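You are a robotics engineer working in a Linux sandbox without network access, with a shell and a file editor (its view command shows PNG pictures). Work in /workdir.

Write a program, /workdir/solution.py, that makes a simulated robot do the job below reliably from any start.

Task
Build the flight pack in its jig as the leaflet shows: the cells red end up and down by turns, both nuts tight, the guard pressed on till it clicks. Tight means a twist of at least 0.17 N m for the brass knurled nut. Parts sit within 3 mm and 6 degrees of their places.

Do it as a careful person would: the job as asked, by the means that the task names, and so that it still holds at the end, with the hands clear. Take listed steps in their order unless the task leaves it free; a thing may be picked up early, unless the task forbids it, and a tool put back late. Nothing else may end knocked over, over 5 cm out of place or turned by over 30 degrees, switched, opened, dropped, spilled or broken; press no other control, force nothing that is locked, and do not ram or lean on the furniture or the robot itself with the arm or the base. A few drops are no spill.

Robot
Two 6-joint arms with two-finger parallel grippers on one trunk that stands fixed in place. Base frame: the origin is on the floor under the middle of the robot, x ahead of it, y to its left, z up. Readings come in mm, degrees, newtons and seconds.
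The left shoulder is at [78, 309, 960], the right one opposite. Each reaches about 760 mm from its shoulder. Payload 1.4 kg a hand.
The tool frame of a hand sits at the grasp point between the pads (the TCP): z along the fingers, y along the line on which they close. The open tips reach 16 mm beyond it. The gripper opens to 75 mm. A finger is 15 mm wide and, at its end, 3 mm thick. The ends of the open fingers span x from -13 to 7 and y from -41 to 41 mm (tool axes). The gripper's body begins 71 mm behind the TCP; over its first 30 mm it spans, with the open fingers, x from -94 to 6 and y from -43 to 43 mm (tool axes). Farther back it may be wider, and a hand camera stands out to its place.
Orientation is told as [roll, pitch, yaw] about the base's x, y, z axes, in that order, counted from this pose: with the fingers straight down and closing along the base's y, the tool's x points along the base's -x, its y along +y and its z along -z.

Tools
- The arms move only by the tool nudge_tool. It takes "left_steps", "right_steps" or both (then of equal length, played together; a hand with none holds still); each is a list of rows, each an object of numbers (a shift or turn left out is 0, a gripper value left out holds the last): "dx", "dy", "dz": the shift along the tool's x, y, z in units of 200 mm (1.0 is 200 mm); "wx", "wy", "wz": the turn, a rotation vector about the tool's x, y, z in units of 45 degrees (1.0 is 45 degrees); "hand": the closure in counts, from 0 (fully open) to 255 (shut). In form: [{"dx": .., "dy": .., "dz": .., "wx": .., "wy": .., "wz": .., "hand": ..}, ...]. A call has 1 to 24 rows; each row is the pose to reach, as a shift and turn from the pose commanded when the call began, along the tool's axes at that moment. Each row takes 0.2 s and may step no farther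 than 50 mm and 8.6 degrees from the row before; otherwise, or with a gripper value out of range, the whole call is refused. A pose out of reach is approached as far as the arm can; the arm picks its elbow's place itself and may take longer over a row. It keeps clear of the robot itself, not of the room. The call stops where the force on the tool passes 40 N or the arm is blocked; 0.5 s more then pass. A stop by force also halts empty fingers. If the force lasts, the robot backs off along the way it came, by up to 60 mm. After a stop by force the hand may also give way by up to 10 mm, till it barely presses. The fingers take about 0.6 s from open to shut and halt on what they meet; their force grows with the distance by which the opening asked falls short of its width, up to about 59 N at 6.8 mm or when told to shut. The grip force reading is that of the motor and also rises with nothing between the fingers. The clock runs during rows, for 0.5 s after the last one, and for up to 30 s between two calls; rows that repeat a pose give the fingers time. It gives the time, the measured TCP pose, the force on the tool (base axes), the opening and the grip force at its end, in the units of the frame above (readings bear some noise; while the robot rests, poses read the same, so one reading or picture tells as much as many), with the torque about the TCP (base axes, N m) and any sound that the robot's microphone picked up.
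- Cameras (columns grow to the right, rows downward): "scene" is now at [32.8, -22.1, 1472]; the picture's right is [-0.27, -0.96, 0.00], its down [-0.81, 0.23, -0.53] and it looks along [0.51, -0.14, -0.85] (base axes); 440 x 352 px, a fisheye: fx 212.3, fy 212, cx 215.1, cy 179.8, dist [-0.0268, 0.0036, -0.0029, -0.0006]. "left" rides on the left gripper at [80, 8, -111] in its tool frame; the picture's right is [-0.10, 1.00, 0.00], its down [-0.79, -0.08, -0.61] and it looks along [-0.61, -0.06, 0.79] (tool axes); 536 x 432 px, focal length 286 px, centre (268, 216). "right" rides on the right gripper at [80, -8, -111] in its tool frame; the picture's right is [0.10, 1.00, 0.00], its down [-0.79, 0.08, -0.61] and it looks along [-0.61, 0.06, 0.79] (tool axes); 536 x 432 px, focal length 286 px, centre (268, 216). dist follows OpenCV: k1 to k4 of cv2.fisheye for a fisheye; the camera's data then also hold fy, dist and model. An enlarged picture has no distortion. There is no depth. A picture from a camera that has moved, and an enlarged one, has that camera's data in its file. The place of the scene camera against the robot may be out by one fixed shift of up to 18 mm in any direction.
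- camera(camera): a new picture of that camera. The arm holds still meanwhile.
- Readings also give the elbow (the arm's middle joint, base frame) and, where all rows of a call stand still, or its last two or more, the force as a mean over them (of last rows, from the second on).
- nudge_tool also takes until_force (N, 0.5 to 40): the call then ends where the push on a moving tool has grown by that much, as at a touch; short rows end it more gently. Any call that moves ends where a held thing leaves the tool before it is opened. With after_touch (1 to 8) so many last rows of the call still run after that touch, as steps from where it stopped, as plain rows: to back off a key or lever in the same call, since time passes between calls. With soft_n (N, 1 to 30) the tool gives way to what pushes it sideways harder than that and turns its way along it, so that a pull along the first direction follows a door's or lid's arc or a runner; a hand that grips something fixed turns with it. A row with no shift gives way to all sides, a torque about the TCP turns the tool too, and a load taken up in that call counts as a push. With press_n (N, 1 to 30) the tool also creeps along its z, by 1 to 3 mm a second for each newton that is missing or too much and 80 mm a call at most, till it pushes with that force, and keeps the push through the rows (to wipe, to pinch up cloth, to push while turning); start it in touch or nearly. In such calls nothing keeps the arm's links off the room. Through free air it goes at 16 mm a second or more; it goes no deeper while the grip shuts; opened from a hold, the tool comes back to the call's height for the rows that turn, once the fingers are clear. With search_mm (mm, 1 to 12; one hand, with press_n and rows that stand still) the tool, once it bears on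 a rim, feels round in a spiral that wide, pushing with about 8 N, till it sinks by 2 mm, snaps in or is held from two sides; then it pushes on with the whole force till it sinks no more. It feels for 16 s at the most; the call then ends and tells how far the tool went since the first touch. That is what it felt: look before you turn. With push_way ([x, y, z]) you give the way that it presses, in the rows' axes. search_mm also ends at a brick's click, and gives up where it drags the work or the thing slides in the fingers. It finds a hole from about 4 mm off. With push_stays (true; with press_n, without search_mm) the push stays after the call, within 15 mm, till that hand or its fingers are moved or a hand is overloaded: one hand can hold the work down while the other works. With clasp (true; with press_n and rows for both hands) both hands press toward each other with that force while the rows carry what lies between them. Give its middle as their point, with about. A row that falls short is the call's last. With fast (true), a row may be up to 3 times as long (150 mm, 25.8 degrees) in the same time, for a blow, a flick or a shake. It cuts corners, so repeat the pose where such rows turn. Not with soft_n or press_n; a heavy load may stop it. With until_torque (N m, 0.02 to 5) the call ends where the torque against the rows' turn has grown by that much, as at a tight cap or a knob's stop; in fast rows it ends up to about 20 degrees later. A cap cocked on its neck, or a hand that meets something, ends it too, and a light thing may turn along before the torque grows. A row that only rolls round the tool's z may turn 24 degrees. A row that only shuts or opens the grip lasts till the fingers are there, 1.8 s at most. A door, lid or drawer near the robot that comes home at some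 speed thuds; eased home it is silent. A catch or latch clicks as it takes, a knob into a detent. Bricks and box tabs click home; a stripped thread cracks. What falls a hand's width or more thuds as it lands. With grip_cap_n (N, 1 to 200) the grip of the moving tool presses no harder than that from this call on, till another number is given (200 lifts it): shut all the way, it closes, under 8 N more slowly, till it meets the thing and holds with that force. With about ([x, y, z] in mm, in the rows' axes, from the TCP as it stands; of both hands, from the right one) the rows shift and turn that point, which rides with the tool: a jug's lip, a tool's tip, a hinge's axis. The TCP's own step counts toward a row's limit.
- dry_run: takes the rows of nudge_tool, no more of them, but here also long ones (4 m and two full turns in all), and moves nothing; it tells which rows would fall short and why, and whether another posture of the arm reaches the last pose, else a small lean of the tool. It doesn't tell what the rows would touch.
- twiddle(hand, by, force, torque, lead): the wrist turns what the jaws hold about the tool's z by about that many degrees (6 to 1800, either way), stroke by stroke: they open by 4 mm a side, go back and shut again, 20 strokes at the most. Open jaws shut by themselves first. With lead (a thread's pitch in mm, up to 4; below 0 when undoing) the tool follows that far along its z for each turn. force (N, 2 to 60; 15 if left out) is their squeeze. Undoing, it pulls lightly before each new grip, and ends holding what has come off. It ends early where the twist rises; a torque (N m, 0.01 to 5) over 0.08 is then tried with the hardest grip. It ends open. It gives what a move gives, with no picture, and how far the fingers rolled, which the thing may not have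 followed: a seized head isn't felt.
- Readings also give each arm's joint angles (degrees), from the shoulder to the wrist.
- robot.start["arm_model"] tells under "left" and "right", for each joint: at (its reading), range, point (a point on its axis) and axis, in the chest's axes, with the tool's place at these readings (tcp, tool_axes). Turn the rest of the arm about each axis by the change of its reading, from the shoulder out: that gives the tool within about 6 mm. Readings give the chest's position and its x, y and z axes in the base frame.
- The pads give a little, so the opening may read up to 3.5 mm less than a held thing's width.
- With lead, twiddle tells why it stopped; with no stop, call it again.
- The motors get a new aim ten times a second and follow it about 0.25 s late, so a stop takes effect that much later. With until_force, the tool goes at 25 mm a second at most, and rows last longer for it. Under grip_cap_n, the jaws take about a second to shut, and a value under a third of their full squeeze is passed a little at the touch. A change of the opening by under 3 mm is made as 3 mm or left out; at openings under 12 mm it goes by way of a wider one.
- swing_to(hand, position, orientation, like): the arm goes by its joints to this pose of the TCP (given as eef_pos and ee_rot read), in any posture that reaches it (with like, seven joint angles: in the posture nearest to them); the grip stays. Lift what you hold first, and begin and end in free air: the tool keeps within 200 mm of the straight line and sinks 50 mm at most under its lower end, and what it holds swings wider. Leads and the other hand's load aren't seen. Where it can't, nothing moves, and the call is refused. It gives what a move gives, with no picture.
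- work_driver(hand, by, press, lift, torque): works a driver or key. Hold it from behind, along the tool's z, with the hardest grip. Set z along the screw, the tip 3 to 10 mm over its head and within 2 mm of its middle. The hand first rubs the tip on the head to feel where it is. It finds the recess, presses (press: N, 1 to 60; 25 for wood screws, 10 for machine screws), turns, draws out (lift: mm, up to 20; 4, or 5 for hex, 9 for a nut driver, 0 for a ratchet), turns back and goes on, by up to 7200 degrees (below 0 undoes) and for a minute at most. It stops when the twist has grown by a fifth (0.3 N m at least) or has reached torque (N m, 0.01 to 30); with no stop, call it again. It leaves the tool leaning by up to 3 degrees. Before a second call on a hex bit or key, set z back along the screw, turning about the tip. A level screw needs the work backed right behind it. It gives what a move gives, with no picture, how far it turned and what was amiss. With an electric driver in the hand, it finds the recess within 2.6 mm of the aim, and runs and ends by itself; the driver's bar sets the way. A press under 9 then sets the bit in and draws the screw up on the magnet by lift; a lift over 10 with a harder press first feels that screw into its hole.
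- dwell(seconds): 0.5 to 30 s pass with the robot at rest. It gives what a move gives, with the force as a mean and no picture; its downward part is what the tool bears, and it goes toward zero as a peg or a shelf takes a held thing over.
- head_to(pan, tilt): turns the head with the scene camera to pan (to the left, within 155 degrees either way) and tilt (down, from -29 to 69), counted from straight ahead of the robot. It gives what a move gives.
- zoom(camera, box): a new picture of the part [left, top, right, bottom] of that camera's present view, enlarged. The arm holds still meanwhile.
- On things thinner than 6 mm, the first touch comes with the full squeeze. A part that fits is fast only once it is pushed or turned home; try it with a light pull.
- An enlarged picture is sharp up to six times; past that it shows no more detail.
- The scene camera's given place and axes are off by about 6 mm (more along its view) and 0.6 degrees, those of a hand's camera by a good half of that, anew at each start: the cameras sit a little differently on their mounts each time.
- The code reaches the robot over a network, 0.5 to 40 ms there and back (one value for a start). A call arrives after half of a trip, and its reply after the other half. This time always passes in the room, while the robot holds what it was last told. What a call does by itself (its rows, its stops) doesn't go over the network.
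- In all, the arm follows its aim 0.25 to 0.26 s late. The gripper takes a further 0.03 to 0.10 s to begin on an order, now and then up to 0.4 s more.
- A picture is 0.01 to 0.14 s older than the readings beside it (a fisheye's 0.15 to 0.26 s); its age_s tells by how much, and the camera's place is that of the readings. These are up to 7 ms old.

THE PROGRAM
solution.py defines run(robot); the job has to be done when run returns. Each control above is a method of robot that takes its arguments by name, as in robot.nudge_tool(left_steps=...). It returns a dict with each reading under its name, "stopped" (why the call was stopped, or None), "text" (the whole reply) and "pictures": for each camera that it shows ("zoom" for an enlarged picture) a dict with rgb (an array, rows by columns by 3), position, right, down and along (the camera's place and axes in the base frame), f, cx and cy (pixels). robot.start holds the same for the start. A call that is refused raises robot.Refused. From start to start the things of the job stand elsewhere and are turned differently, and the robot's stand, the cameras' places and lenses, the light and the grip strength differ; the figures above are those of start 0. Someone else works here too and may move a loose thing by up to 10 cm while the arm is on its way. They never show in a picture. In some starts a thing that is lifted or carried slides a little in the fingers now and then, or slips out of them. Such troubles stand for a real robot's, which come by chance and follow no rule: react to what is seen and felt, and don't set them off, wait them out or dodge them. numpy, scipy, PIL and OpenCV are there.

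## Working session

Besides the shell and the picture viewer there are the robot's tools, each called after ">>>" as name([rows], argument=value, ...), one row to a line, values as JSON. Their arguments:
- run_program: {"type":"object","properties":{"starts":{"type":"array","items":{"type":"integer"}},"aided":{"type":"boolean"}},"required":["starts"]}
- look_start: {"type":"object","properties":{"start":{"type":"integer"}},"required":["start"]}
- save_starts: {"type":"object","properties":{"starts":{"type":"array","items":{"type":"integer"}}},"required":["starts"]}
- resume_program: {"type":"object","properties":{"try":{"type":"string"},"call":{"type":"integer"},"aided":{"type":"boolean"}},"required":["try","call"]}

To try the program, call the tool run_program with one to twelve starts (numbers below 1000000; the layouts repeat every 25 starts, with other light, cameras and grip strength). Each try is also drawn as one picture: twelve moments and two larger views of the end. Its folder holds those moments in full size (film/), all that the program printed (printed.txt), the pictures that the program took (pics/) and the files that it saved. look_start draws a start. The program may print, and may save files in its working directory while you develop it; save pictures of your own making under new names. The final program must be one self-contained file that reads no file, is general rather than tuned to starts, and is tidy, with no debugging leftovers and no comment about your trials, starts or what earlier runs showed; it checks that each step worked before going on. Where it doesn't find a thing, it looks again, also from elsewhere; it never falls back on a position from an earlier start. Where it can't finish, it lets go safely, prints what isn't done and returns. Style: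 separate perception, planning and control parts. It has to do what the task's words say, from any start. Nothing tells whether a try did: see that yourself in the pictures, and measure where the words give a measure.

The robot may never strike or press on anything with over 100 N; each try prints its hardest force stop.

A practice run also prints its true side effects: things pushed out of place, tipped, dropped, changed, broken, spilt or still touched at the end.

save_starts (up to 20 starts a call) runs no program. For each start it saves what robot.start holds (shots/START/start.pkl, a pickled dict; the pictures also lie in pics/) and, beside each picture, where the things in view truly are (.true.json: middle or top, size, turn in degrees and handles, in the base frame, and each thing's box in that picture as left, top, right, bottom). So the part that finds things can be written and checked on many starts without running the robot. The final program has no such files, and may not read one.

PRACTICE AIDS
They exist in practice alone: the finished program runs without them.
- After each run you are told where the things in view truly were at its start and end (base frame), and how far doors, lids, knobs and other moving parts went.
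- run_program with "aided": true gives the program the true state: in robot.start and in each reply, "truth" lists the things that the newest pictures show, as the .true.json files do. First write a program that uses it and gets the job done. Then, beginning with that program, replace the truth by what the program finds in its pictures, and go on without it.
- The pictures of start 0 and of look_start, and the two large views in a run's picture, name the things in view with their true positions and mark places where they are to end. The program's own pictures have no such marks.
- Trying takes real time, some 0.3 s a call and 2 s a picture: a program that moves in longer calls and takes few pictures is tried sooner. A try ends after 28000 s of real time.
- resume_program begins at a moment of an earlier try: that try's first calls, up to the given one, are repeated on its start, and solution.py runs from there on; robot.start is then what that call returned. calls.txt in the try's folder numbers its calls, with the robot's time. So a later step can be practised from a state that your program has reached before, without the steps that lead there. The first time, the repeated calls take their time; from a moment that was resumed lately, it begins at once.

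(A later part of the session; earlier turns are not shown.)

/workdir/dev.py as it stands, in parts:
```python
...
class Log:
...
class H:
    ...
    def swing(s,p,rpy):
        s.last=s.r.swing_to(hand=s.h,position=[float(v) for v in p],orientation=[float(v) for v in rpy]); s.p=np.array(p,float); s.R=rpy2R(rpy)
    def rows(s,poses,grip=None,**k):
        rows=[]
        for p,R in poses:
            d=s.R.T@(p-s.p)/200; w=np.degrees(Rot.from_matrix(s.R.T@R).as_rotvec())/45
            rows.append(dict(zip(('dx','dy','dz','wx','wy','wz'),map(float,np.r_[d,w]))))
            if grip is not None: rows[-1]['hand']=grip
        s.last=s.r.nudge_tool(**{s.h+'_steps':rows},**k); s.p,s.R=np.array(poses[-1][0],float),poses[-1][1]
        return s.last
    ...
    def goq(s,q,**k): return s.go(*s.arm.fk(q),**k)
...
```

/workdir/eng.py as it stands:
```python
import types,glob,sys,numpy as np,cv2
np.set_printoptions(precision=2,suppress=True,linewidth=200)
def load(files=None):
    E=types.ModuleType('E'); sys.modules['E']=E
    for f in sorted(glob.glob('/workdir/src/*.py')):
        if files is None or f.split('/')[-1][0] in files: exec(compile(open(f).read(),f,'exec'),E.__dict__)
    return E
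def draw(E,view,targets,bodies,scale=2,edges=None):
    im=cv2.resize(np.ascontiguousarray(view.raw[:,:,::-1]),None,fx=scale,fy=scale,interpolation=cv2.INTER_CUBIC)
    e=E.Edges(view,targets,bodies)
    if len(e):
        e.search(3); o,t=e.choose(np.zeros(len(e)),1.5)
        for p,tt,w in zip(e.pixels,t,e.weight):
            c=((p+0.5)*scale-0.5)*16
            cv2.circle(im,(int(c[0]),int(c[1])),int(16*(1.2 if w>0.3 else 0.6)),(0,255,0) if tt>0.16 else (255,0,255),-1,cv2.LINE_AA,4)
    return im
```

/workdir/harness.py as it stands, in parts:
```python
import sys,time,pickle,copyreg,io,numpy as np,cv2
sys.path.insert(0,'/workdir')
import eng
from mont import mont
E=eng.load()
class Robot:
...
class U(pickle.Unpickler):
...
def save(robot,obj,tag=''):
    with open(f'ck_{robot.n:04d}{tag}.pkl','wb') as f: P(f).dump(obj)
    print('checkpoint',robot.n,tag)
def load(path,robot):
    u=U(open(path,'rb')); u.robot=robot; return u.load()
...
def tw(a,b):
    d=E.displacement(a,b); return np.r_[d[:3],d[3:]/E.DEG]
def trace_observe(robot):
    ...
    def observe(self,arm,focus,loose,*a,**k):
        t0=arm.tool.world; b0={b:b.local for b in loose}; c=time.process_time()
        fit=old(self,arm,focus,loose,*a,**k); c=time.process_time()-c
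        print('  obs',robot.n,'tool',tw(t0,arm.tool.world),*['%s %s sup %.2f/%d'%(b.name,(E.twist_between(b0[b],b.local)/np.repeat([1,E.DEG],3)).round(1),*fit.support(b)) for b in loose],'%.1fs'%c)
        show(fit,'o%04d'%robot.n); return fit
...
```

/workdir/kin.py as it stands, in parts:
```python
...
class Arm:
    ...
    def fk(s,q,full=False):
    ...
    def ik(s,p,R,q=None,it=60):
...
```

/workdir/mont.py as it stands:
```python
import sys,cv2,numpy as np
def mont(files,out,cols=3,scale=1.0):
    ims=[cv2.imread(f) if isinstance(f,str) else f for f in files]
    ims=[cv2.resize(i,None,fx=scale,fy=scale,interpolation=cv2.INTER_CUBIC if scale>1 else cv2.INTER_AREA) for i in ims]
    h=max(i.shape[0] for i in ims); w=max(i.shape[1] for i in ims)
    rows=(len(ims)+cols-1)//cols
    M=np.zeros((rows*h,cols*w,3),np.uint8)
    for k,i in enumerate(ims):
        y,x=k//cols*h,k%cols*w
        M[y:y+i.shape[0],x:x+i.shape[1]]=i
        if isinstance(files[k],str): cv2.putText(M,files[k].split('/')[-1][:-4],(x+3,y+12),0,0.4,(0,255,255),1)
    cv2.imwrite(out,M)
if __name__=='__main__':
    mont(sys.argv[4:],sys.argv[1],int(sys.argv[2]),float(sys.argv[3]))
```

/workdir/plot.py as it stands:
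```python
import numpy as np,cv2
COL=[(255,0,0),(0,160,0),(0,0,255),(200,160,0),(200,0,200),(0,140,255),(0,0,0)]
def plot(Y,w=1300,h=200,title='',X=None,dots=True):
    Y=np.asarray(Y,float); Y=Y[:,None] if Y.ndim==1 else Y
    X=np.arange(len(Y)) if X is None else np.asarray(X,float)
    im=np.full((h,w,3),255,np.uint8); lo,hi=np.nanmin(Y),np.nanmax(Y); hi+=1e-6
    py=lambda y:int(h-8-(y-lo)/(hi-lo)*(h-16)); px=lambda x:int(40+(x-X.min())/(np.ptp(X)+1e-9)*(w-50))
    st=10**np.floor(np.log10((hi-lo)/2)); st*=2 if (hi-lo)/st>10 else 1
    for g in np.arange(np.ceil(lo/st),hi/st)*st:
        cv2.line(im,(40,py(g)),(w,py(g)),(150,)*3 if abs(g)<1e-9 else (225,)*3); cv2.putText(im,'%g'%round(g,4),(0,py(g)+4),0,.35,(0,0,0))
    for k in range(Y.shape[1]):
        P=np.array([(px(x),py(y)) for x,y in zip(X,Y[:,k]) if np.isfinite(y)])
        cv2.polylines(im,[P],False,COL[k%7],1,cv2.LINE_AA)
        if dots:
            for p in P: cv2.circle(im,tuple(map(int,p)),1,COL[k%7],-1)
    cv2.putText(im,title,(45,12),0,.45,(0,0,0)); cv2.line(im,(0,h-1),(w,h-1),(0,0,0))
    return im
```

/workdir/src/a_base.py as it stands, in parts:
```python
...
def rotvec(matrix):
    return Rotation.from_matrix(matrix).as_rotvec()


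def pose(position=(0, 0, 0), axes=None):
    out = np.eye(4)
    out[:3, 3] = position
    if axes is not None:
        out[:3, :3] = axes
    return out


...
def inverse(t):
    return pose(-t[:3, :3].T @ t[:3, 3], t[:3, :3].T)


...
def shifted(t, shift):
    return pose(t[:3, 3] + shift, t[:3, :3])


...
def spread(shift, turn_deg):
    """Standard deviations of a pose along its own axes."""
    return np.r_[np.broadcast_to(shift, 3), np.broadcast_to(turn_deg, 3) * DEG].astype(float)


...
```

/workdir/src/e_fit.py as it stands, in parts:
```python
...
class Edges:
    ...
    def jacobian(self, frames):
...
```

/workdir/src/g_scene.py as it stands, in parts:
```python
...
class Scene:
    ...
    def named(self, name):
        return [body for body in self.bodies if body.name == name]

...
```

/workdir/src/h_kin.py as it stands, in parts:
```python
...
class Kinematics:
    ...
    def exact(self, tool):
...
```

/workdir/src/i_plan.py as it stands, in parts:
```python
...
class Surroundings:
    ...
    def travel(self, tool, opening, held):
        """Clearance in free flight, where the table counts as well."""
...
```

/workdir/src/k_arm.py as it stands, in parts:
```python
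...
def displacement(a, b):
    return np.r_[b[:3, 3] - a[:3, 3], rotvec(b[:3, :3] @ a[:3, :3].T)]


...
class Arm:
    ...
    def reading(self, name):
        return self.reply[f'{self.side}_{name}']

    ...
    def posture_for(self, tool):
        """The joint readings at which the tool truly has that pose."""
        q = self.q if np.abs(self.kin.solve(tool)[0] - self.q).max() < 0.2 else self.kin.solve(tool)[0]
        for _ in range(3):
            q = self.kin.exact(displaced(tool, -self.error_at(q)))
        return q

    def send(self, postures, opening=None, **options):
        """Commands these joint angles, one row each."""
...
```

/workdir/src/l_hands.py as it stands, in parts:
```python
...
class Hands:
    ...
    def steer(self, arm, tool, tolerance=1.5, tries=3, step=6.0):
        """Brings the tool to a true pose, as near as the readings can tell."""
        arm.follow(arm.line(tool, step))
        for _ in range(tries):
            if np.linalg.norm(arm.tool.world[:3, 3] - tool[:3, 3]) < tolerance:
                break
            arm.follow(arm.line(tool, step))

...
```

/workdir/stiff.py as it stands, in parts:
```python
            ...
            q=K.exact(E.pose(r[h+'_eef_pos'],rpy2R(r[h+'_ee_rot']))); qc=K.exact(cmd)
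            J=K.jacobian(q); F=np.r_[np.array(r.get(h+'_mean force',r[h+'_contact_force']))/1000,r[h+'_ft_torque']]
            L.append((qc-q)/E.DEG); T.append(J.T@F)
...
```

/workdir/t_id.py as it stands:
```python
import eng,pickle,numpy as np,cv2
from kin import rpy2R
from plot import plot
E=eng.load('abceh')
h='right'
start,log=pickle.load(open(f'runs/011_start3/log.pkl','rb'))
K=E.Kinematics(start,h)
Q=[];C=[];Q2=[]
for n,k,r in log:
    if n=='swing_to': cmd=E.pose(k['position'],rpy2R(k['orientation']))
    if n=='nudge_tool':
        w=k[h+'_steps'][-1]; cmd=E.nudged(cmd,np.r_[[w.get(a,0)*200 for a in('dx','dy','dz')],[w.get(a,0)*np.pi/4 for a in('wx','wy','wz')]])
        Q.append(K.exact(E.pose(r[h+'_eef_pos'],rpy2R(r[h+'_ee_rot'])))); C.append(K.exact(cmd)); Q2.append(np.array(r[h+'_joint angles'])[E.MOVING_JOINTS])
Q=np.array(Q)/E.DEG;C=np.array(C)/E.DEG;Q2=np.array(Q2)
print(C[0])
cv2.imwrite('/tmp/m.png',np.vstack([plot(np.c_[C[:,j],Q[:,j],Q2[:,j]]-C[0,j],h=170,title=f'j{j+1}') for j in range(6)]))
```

View /tmp/m.png

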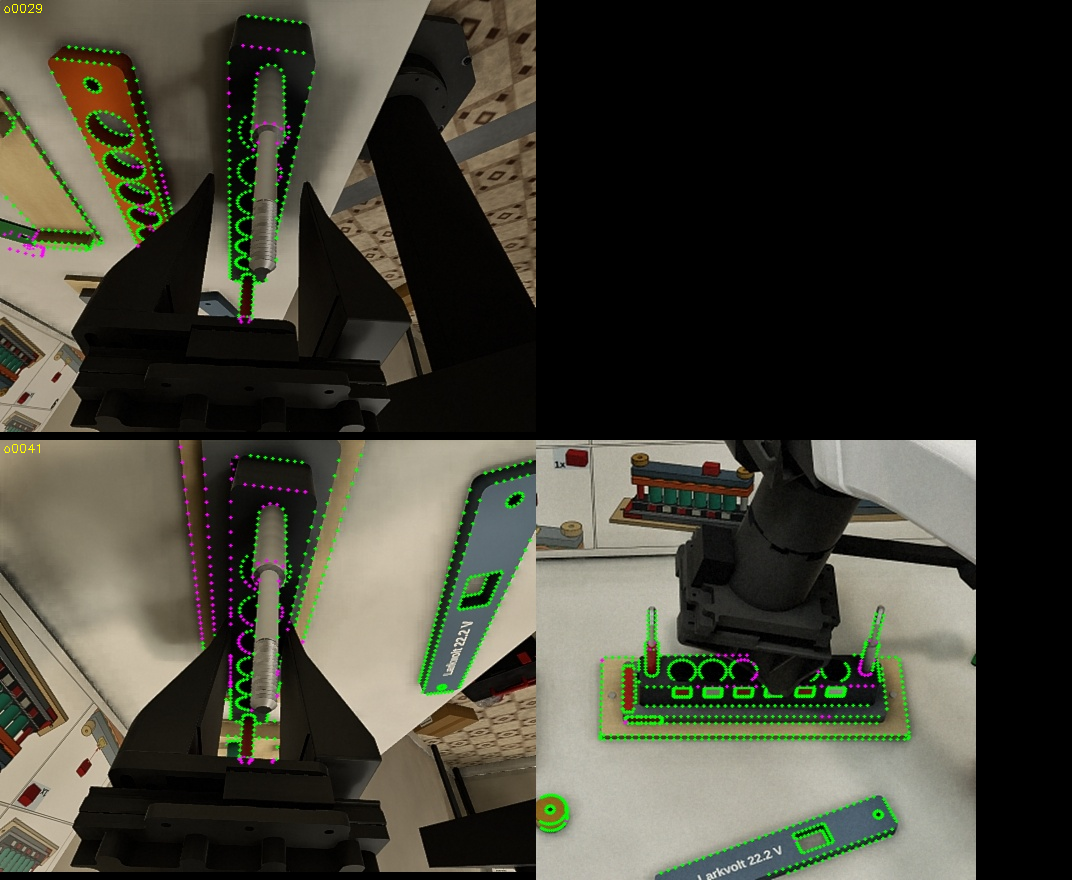

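```bash
cd /workdir; cat > solution.py <<'E'
import sys; sys.path.insert(0,'/workdir')
from harness import *
def run(robot):
    robot=Robot(robot,51); trace_observe(robot)
    H,arm,b,goal=load('/workdir/runs/013_start1/ck_0051.pkl',robot); sc=H.scene; jig=sc.named('jig')[0]
    def rep(t):
        print(t,robot.t,tw(goal,b.world),'lag',(arm.kin.exact(arm.command)-arm.q)/E.DEG,'F',arm.reading('contact_force'),arm.reply['stopped'])
    H.steer(arm,E.shifted(goal,(2,1.5,12))@E.inverse(b.local),0.8); rep('off')
    down=[float(v) for v in -arm.command[2,:3]]
    arm.send([arm.kin.exact(arm.command)]*5,press_n=5,push_way=down); rep('press'); print(arm.reply['text'][:900])
    arm.send([arm.kin.exact(arm.command)]*2); rep('still')
    arm.send([arm.kin.exact(arm.command)]*5,press_n=10,search_mm=4,push_way=down); rep('search'); print(arm.reply['text'][:300])
    arm.send([arm.kin.exact(arm.command)]*2); rep('still')
    H.observe(arm,np.vstack([b.outline,jig.outline]),{b:E.spread(1.5,1.5)},head=True); rep('seen')
    save(robot,(H,arm,b,goal))
E
```

```text
(no output)
```

>>> resume_program(try="013_start1", call=51)

```text
start 1: the program ran to its end; ended at 113 s after 10 calls; force stops 0; side effects: pack shell is still touched; picture: runs/014_start1/film.png
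truly, at the start (base frame, mm): cell shell middle [388.0, -329.0, 786.0], turned -90.0 degrees; lithium cell middle [478.0, 164.0, 776.0], turned -90.0 degrees; lithium cell middle [478.0, 216.0, 776.0], turned -90.0 degrees; lithium cell middle [534.0, 113.0, 776.0], turned -90.0 degrees; lithium cell middle [534.0, 216.0, 776.0], turned -90.0 degrees; lithium cell middle [478.0, 112.0, 776.0], turned -90.0 degrees; orange spacer frame middle [456.0, -311.0, 745.0], turned -90.0 degrees; green contact board middle [623.0, -288.0, 750.0], turned -31.0 degrees; blue pack cover middle [398.0, -81.0, 745.0], turned -68.0 degrees; brass knurled nut middle [428.0, 72.0, 746.0], turned 86.0 degrees; brass knurled nut middle [413.0, 194.0, 746.0], turned -107.0 degrees; red connector guard middle [446.0, 288.0, 747.0], turned -82.0 degrees
truly, at the end (base frame, mm): cell shell middle [527.0, -70.0, 801.0], turned -90.0 degrees; lithium cell middle [478.0, 164.0, 776.0], turned -90.0 degrees; lithium cell middle [478.0, 216.0, 776.0], turned -90.0 degrees; lithium cell middle [534.0, 113.0, 776.0], turned -90.0 degrees; lithium cell middle [478.0, 112.0, 776.0], turned -90.0 degrees; orange spacer frame middle [456.0, -311.0, 745.0], turned -90.0 degrees; green contact board middle [623.0, -288.0, 750.0], turned -31.0 degrees; blue pack cover middle [398.0, -81.0, 745.0], turned -68.0 degrees; brass knurled nut middle [428.0, 72.0, 746.0], turned 86.0 degrees; brass knurled nut middle [413.0, 194.0, 746.0], turned -107.0 degrees; flight pack leaflet middle [730.0, -52.0, 885.0], turned -88.0 degrees
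off 93.1 [ 2.55  0.39 10.35 -0.02  0.01 -0.03] lag [ 0.13 -0.15 -0.08  0.19 -0.    0.11] F [1.2, -0.5, 0.1] None
press 94.6 [ 2.82  0.86  9.83 -0.02 -0.09 -0.06] lag [ 0.08 -0.18 -0.14  0.39 -0.05  0.03] F [1.7, 1.2, 5.2] None
time_s: 94.6
left_eef_pos: [199.7, 482.2, 980.8]
left_ee_rot: [0.6, -0.2, 44.6]
left_contact_force: [-0.5, -0.2, -0.3]
left_mean force: [-0.35, -0.52, -0.06]
left_ft_torque: [-0.01, 0.05, -0.01]
left_width: 75.0
left_grasp_force: 0.0
left_joint angles: [-50.9, 0.0, 0.0, 104.4, 75.3, 90.6, -6.3]
left_elbow: [72.1, 314.9, 1224.0]
right_eef_pos: [527.0, -84.5, 786.7]
right_ee_rot: [0.7, -16.9, 88.9]
right_contact_force: [1.7, 1.2, 5.2]
right_mean force: [2.14, 1.17, 2.96]
right_ft_torque: [0.02, -0.03, 0.06]
right_width: 26.4
right_grasp_force: 52.3
right_joint angles: [24.1, 63.7, 0.0, 50.3, 59.3, 74.5, -64.0]
right_elbow: [294.1, -195.0, 1076.9]
right joints allow a turn about the tool's z of: [190.0, -50.0]
chest position: [-0.2, -0.0, 960.1]
chest axes: [[1.0, 0.0, 0.0001], [0.0, 1.0, 0.0], [-0.0001, 0.0, 1.0]]
head pan, tilt: [-0.1, 58.1]
still 95.5 [ 2.92  0.87  9.84 -0.02 -0.09 -0.06] lag [ 0.08 -0.21 -0.08  0.36 -0.05  0.03] F [2.5, 1.1, 5.1] None
search 112.4 [ 2.23  3.18  7.13 -0.15 -2.44 -0.39] lag [-0.63  2.92 -6.88  6.39 -1.29 -0.87] F [-4.7, -5.5, 8.8] None
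time_s: 112.4
left_eef_pos: [199.8, 482.2, 980.7]
left_ee_rot: [0.6, -0.2, 44.6]
left_contact_force: [-0.3, -0.5, -0.5]
left_mean force: [-0.23, -0.36, -0.07]
left_ft_torque: [0.01, 0.0, 0.02]
left_width: 75.0
left_grasp_force: 0.1
left_joint angles: [-50.9, 0.0, 0.0, 104.4, 75.3, 90.6, -6.3]
left_e
still 113.3 [ 2.21  3.18  7.22 -0.15 -2.35 -0.46] lag [-0.62  2.82 -6.67  6.2  -1.26 -0.94] F [-5.0, -4.6, 8.1] None
  obs 61 tool [ 1.18 -2.05  1.3   0.15  0.14 -0.21] shell [ 0.1  0.2  0.2  0.8 -0.1  0.4] sup 0.79/439 0.4s
seen 113.3 [ 3.53  1.06  8.75 -0.09 -3.01 -0.31] lag [-0.62  2.82 -6.67  6.2  -1.26 -0.94] F [-5.0, -4.6, 8.1] None
checkpoint 61
```

```bash
cd /workdir; cat > solution.py <<'E'
import sys; sys.path.insert(0,'/workdir')
from harness import *
def run(robot):
    robot=Robot(robot,51); trace_observe(robot)
    H,arm,b,goal=load('/workdir/runs/013_start1/ck_0051.pkl',robot); sc=H.scene
    arm=H.arms[0]; D=E.DEG; out=[]
    T=E.pose((440,345,775),E.rot(E.UP*-35*D)@E.rot((0,-25*D,0))@E.FINGERS_DOWN)
    arm.travel([arm.posture_for(E.shifted(T,E.UP*100)),arm.posture_for(T)],0)
    g=sc.named('guard')[0]
    def rec(look=False):
        q=arm.q; J=arm.kin.jacobian(q); F=np.r_[np.array(arm.reading('mean force'))/1000,arm.reading('ft_torque')]
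        if look: H.observe(arm,g.outline,{})
        out.append((arm.kin.exact(arm.command)-q,J.T@F,F,arm.read,arm.tool.world,q,look))
    C=arm.command
    path=[(0,0,-z) for z in range(0,64,4)]+[(x,0,-60) for x in(5,10,15,10,0,-5,-10,-15,0)]+[(0,y,-60) for y in(5,10,15,10,0,-5,-10,-15,0)]+[(0,0,-z) for z in range(56,-1,-4)]
    for k,d in enumerate(path):
        arm.send([arm.kin.exact(E.shifted(C,d))]*4); rec(k%3==0)
        if np.linalg.norm(arm.reading('contact_force'))>32: break
    pickle.dump(out,open('out.pkl','wb'))
E
sed -i "s/        print('  obs'/        if VERB: print('  obs'/; s/^E=eng.load()/E=eng.load(); VERB=int(open('\/workdir\/verb').read())/" harness.py; echo 0 > verb
```

```text
(no output)
```

>>> resume_program(try="013_start1", call=51)

```text
start 1: the program ran to its end; ended at 115 s after 29 calls; force stops 0; side effects: pack shell is still touched; picture: runs/015_start1/film.png
truly, at the start (base frame, mm): cell shell middle [388.0, -329.0, 786.0], turned -90.0 degrees; lithium cell middle [478.0, 164.0, 776.0], turned -90.0 degrees; lithium cell middle [478.0, 216.0, 776.0], turned -90.0 degrees; lithium cell middle [534.0, 113.0, 776.0], turned -90.0 degrees; lithium cell middle [534.0, 216.0, 776.0], turned -90.0 degrees; lithium cell middle [478.0, 112.0, 776.0], turned -90.0 degrees; orange spacer frame middle [456.0, -311.0, 745.0], turned -90.0 degrees; green contact board middle [623.0, -288.0, 750.0], turned -31.0 degrees; blue pack cover middle [398.0, -81.0, 745.0], turned -68.0 degrees; brass knurled nut middle [428.0, 72.0, 746.0], turned 86.0 degrees; brass knurled nut middle [413.0, 194.0, 746.0], turned -107.0 degrees; red connector guard middle [446.0, 288.0, 747.0], turned -82.0 degrees
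truly, at the end (base frame, mm): cell shell middle [526.0, -71.0, 804.0], turned -90.0 degrees; lithium cell middle [478.0, 164.0, 776.0], turned -90.0 degrees; lithium cell middle [478.0, 216.0, 776.0], turned -90.0 degrees; lithium cell middle [534.0, 113.0, 776.0], turned -90.0 degrees; lithium cell middle [478.0, 112.0, 776.0], turned -90.0 degrees; lithium cell middle [534.0, 164.0, 776.0], turned -90.0 degrees; orange spacer frame middle [456.0, -311.0, 745.0], turned -90.0 degrees; green contact board middle [623.0, -288.0, 750.0], turned -31.0 degrees; blue pack cover middle [398.0, -81.0, 745.0], turned -68.0 degrees; brass knurled nut middle [428.0, 72.0, 746.0], turned 86.0 degrees; brass knurled nut middle [413.0, 194.0, 746.0], turned -107.0 degrees; red connector guard middle [446.0, 288.0, 747.0], turned -82.0 degrees; flight pack leaflet middle [730.0, -52.0, 885.0], turned -88.0 degrees
```

```bash
cd /workdir; python3 - <<'E'
import pickle,numpy as np,eng
E=eng.load('abcdeh')
o=pickle.load(open('runs/015_start1/out.pkl','rb'))
for lag,tau,F,rd,tr,q,look in o:
    print(lag/E.DEG,tau,(F[:3]*1000).round(1),rd[:3,3],(tr[:3,3]-rd[:3,3]) if look else '',E.rotvec(tr[:3,:3]@rd[:3,:3].T)/E.DEG if look else '')
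E
```

```text
[-0.19 -0.46  0.54 -0.57 -0.1   0.04] [ 0.02 -0.09 -0.35 -0.21 -0.01 -0.02] [ 1.   0.  -0.2] [439.7 348.8 777.2] [ 2.08 -7.41 -1.33] [-1.26  3.17  1.29]
[-0.09  0.02  0.79 -0.68  0.02  0.19] [ 0.11 -0.3  -0.35 -0.14 -0.04 -0.02] [ 0.6 -0.2  0.6] [442.6 349.7 777.2]  
[-0.05  0.59  0.78 -0.65  0.03  0.2 ] [ 0.03 -0.38 -0.35 -0.12 -0.04 -0.04] [0.4 0.1 0.9] [444.5 350.3 776.8]  
[-0.17  0.97  0.56 -0.57 -0.05  0.11] [ 0.   -0.39 -0.27 -0.04 -0.02  0.  ] [0.1 0.  1.1] [444.5 349.7 774.3] [ 2.33 -7.22 -0.81] [-1.29  3.08  1.25]
[-0.06  1.12  0.6  -0.76 -0.05  0.11] [ 0.03 -0.45 -0.37 -0.11 -0.02 -0.05] [0.3 0.1 1.2] [444.5 350.4 771.2]  
[-0.05  1.08  0.3  -0.5   0.03  0.15] [-0.02 -0.37 -0.2  -0.02  0.02  0.02] [-0.1 -0.   1.1] [443.4 350.1 766. ]  
[-0.06  0.9   0.42 -0.52 -0.04  0.17] [-0.03 -0.31 -0.16 -0.01 -0.01  0.01] [-0.1  0.1  1. ] [443.7 350.3 761.3] [ 2.12 -7.38 -0.8 ] [-1.35  3.16  1.17]
[-0.15  1.37  0.4  -0.82 -0.04  0.12] [-0.21 -1.07 -0.38  0.06  0.04 -0.01] [-1.   0.5  3.6] [444.1 349.7 759.9]  
[-0.18  2.    0.47 -1.51 -0.06  0.09] [-0.35 -2.13 -0.75  0.1   0.01  0.02] [-1.9  0.7  7. ] [444.1 349.5 759.5]  
[-0.14  2.68  0.42 -2.05 -0.01  0.01] [-0.36 -3.04 -0.9   0.21 -0.06  0.  ] [-3.4  0.7 10.2] [444.  349.6 759.1] [ 2.59 -7.1  -0.02] [-1.42  3.1   1.22]
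[-0.07  3.34  0.45 -2.73 -0.02 -0.02] [-0.3  -3.75 -0.93  0.41 -0.08  0.1 ] [-4.6  0.2 13. ] [443.9 350.1 758.7]  
[-0.03  3.92  0.59 -3.51  0.03 -0.06] [-0.4  -4.75 -1.2   0.5  -0.13  0.08] [-5.7  0.4 16.4] [444.  350.2 758.2]  
[ 0.03  4.58  0.54 -4.04  0.23 -0.3 ] [-0.62 -5.77 -1.3   0.69 -0.11  0.12] [-7.5  0.8 20.2] [444.  349.9 757.7] [ 2.71 -7.48  1.14] [-1.53  3.08  1.16]
[ 0.1   5.25  0.6  -4.8   0.39 -0.42] [-0.72 -6.82 -1.62  0.76 -0.14  0.14] [-8.6  0.9 23.7] [444.  349.8 757.5]  
[ 0.35  5.88  0.63 -5.51  0.87 -0.46] [-0.68 -7.7  -1.7   0.91 -0.25  0.17] [-10.2   0.6  26.9] [443.9 350.1 757.1]  
[ 0.37  6.45  0.8  -6.26  0.88 -0.79] [-0.96 -8.53 -1.69  1.17 -0.2   0.21] [-11.9   1.1  30.2] [444.3 350.1 756.6] [ 2.78 -7.66  2.02] [-1.62  3.03  1.19]
```

```bash
cd /workdir
cat > solution.py <<'E'
import sys; sys.path.insert(0,'/workdir')
from harness import *
def run(robot):
    robot=Robot(robot,51)
    H,arm,b,goal=load('/workdir/runs/013_start1/ck_0051.pkl',robot); sc=H.scene
    D=E.DEG; out=[]; rng=np.random.default_rng(1)
    H.steer(arm,E.shifted(goal,E.UP*45)@E.inverse(b.local),3)
    q0=arm.q; qc=arm.q.copy(); W=np.repeat([1,100.],3)
    for k in range(150):
        js=[(0,4)[k%2],(2,3)[k//2%2],5]; a=np.zeros(6)
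        for j in js:
            s=-np.sign(arm.q[j]-q0[j]) if abs(arm.q[j]-q0[j])>0.5*D else rng.choice([-1,1])
            a[j]=s*rng.uniform(0.8,3.6)*arm.FRICTION[j]
        r0=arm.read; q=arm.q
        arm.send([q,q+a,q]); d=E.displacement(r0,arm.read); J=arm.kin.jacobian(q)[:,js]
        dq=np.zeros(6); dq[js]=np.linalg.lstsq(J*W[:,None],d*W,rcond=None)[0]
        out.append((a/D,dq/D,(d-J@dq[js])[:3]))
    pickle.dump(out,open('out.pkl','wb'))
E
```

```text
(no output)
```

>>> resume_program(try="013_start1", call=51)

```text
start 1: the program ran to its end; ended at 260 s after 152 calls; force stops 0; side effects: pack shell is still touched; picture: runs/016_start1/film.png
truly, at the start (base frame, mm): cell shell middle [388.0, -329.0, 786.0], turned -90.0 degrees; lithium cell middle [478.0, 164.0, 776.0], turned -90.0 degrees; lithium cell middle [478.0, 216.0, 776.0], turned -90.0 degrees; lithium cell middle [534.0, 113.0, 776.0], turned -90.0 degrees; lithium cell middle [534.0, 216.0, 776.0], turned -90.0 degrees; lithium cell middle [478.0, 112.0, 776.0], turned -90.0 degrees; orange spacer frame middle [456.0, -311.0, 745.0], turned -90.0 degrees; green contact board middle [623.0, -288.0, 750.0], turned -31.0 degrees; blue pack cover middle [398.0, -81.0, 745.0], turned -68.0 degrees; brass knurled nut middle [428.0, 72.0, 746.0], turned 86.0 degrees; brass knurled nut middle [413.0, 194.0, 746.0], turned -107.0 degrees; red connector guard middle [446.0, 288.0, 747.0], turned -82.0 degrees
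truly, at the end (base frame, mm): cell shell middle [523.0, -79.0, 839.0], turned -91.0 degrees; lithium cell middle [478.0, 164.0, 776.0], turned -90.0 degrees; lithium cell middle [478.0, 216.0, 776.0], turned -90.0 degrees; lithium cell middle [534.0, 113.0, 776.0], turned -90.0 degrees; lithium cell middle [478.0, 112.0, 776.0], turned -90.0 degrees; orange spacer frame middle [456.0, -311.0, 745.0], turned -90.0 degrees; green contact board middle [623.0, -288.0, 750.0], turned -31.0 degrees; blue pack cover middle [398.0, -81.0, 745.0], turned -68.0 degrees; brass knurled nut middle [428.0, 72.0, 746.0], turned 86.0 degrees; red connector guard middle [446.0, 288.0, 747.0], turned -82.0 degrees; flight pack leaflet middle [730.0, -52.0, 885.0], turned -88.0 degrees
```

```bash
cd /workdir; python3 - <<'E'
import pickle,numpy as np,cv2
from plot import plot
o=pickle.load(open('runs/016_start1/out.pkl','rb')); A=np.array([x[0] for x in o]); Q=np.array([x[1] for x in o]); print(np.std([x[2] for x in o],0))
ims=[]
for j in(0,2,3,4,5):
    k=np.flatnonzero(A[:,j]); k=k[np.argsort(A[k,j])]; ims.append(plot(Q[k,j],X=A[k,j],w=900,h=190,title='j%d  a=%.2f..%.2f'%(j+1,A[k,j].min(),A[k,j].max())))
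cv2.imwrite('/tmp/m.png',np.vstack(ims))
E
```

```text
[0.21619679 0.1473651  0.83771538]
```

View /tmp/m.png

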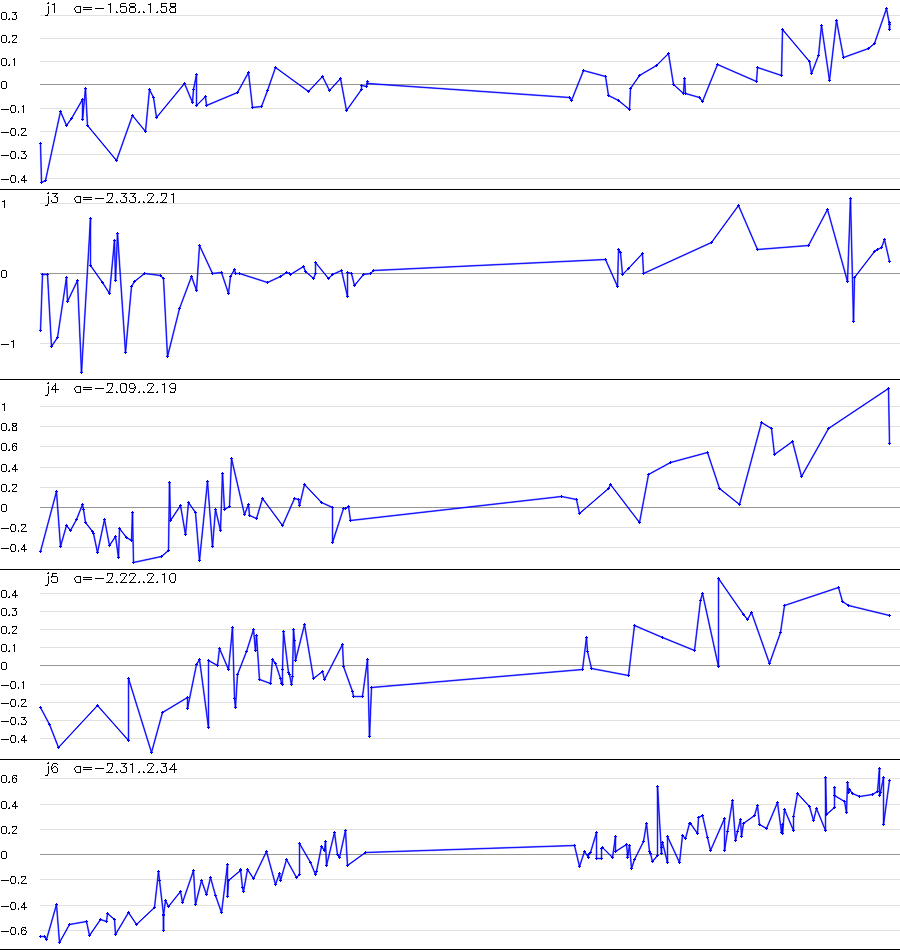

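```bash
cd /workdir; cat > solution.py <<'E'
import sys,time; sys.path.insert(0,'/workdir')
from dev import *
np.set_printoptions(precision=2,suppress=True,linewidth=200)
def run(robot):
    robot=Log(robot)
    h=H(robot,'right')
    h.swing([520,-120,860],[0,-25,25])
    qc=h.arm.ik(h.p,h.R)[0]
    h.goq(qc,hold=5)
    e=np.radians([0,.4,0,0,0,0])
    for j,(st,n) in enumerate([(.08,14),(.25,18),(.15,18),(.15,16),(.15,16),(.15,16)]):
        for d in list(range(1,n+1))+list(range(n-1,-1,-1)):
            q=qc.copy(); q[j]+=np.radians(d*st)
            s=e if j!=1 else np.radians([0,0,0,0,.5,.5])
            h.rows([h.arm.fk(q+s*a) for a in(1,-1,0)])
    robot.save()
E
sed -i 's/011_start3/017_start3/' t_id.py
```

```text
(no output)
```

>>> run_program(starts=[3])

```text
start 3: the program ran to its end; ended at 223 s after 198 calls; force stops 0; side effects: none; picture: runs/017_start3/film.png
truly, at the start (base frame, mm): cell shell middle [425.0, -314.0, 786.0], turned -88.0 degrees; lithium cell middle [513.0, 200.0, 776.0], turned -90.0 degrees; lithium cell middle [513.0, 252.0, 776.0], turned -90.0 degrees; lithium cell middle [569.0, 148.0, 776.0], turned -90.0 degrees; lithium cell middle [569.0, 252.0, 776.0], turned -90.0 degrees; lithium cell middle [513.0, 148.0, 776.0], turned -90.0 degrees; lithium cell middle [569.0, 200.0, 776.0], turned -90.0 degrees; orange spacer frame middle [491.0, -242.0, 745.0], turned -92.0 degrees; green contact board middle [429.0, -66.0, 750.0], turned 109.0 degrees; blue pack cover middle [679.0, -331.0, 745.0], turned -90.0 degrees; brass knurled nut middle [464.0, 68.0, 746.0], turned -56.0 degrees; brass knurled nut middle [452.0, 262.0, 746.0], turned 100.0 degrees; red connector guard middle [505.0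, 340.0, 747.0], turned 55.0 degrees
truly, at the end (base frame, mm): cell shell middle [425.0, -314.0, 786.0], turned -88.0 degrees; lithium cell middle [513.0, 200.0, 776.0], turned -90.0 degrees; lithium cell middle [513.0, 252.0, 776.0], turned -90.0 degrees; lithium cell middle [569.0, 148.0, 776.0], turned -90.0 degrees; lithium cell middle [569.0, 252.0, 776.0], turned -90.0 degrees; lithium cell middle [513.0, 148.0, 776.0], turned -90.0 degrees; lithium cell middle [569.0, 200.0, 776.0], turned -90.0 degrees; orange spacer frame middle [491.0, -242.0, 745.0], turned -92.0 degrees; green contact board middle [429.0, -66.0, 750.0], turned 109.0 degrees; blue pack cover middle [679.0, -331.0, 745.0], turned -90.0 degrees; brass knurled nut middle [464.0, 68.0, 746.0], turned -56.0 degrees; brass knurled nut middle [452.0, 262.0, 746.0], turned 100.0 degrees; red connector guard middle [505.0, 340.0, 747.0], turned 55.0 degrees; flight pack leaflet middle [780.0, -15.0, 885.0], turned -88.0 degrees
```

```bash
cd /workdir; python3 t_id.py
```

```text
[21.14 39.83 79.16 36.05 88.37 -3.5 ]
```

View /tmp/m.png

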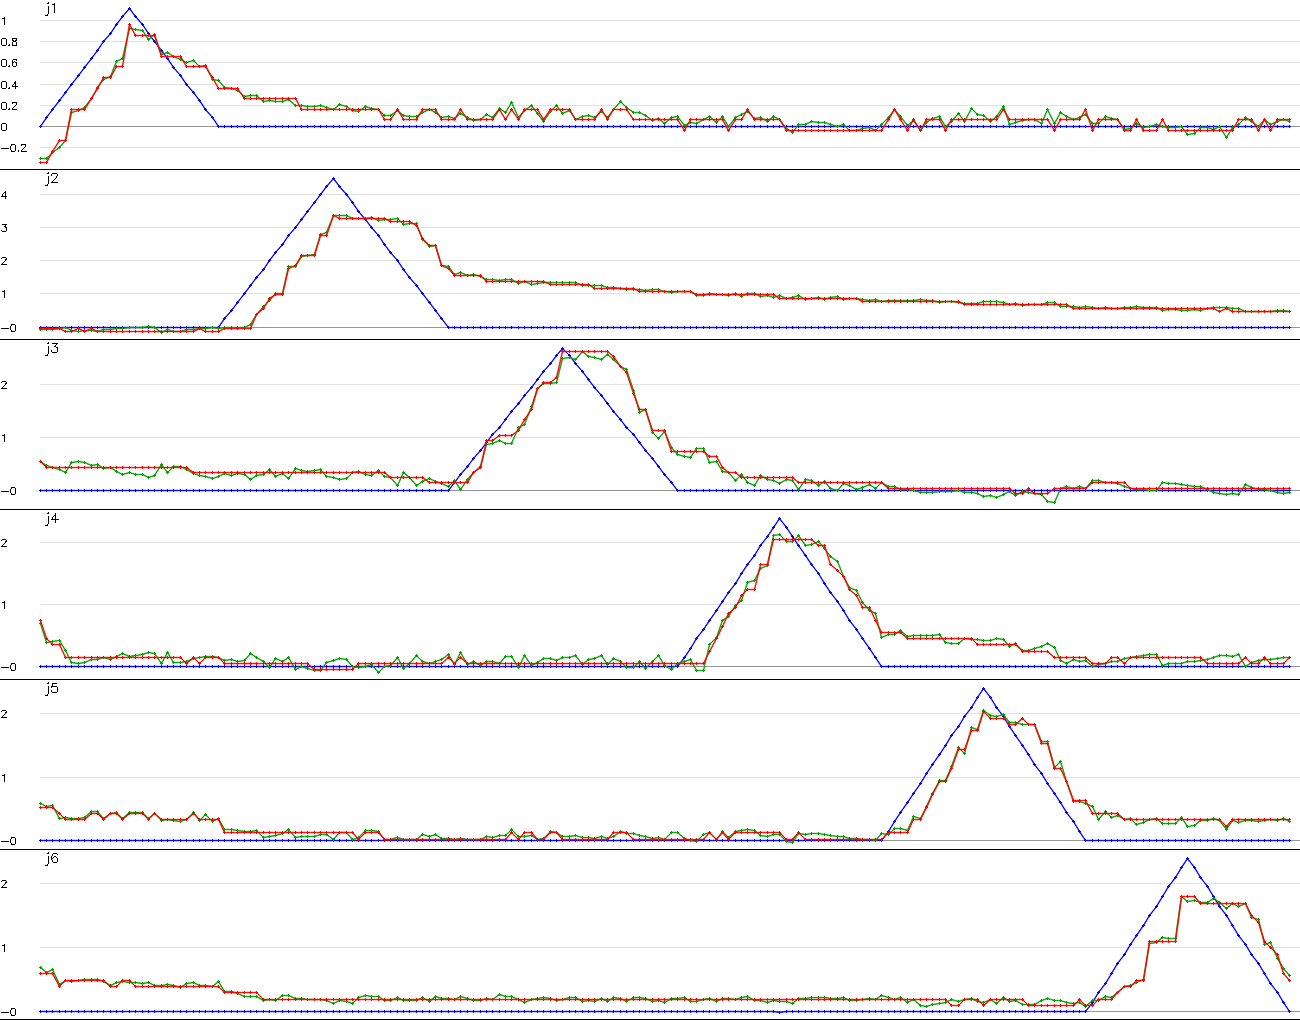

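```bash
cd /workdir; ls; wc -l src/*.py; ls runs | tail -20
```

```text
__pycache__
ba.py
cal1.py
cal2.pkl
cal2.py
dev.py
dump_true.py
eng.py
fing1.py
fing2.py
harness.py
kin.py
models.py
mont.py
ortho.py
pics
plot.py
runs
shots
solution.py
src
start0
stiff.py
t_find.py
t_hull.py
t_id.py
t_id2.py
t_plan.py
t_scene.py
verb
  120 src/a_base.py
  182 src/b_shapes.py
   10 src/c_colours.py
   78 src/d_parts.py
  277 src/e_fit.py
  129 src/f_find.py
  162 src/g_scene.py
   84 src/h_kin.py
  233 src/i_plan.py
  194 src/k_arm.py
   82 src/l_hands.py
 1551 total
006_start1
006_start2
006_start3
006_start4
006_start5
006_start6
006_start7
006_start8
006_start9
007_start0
008_start1
009_start1
010_start1
011_start3
012_start3
013_start1
014_start1
015_start1
016_start1
017_start3
```

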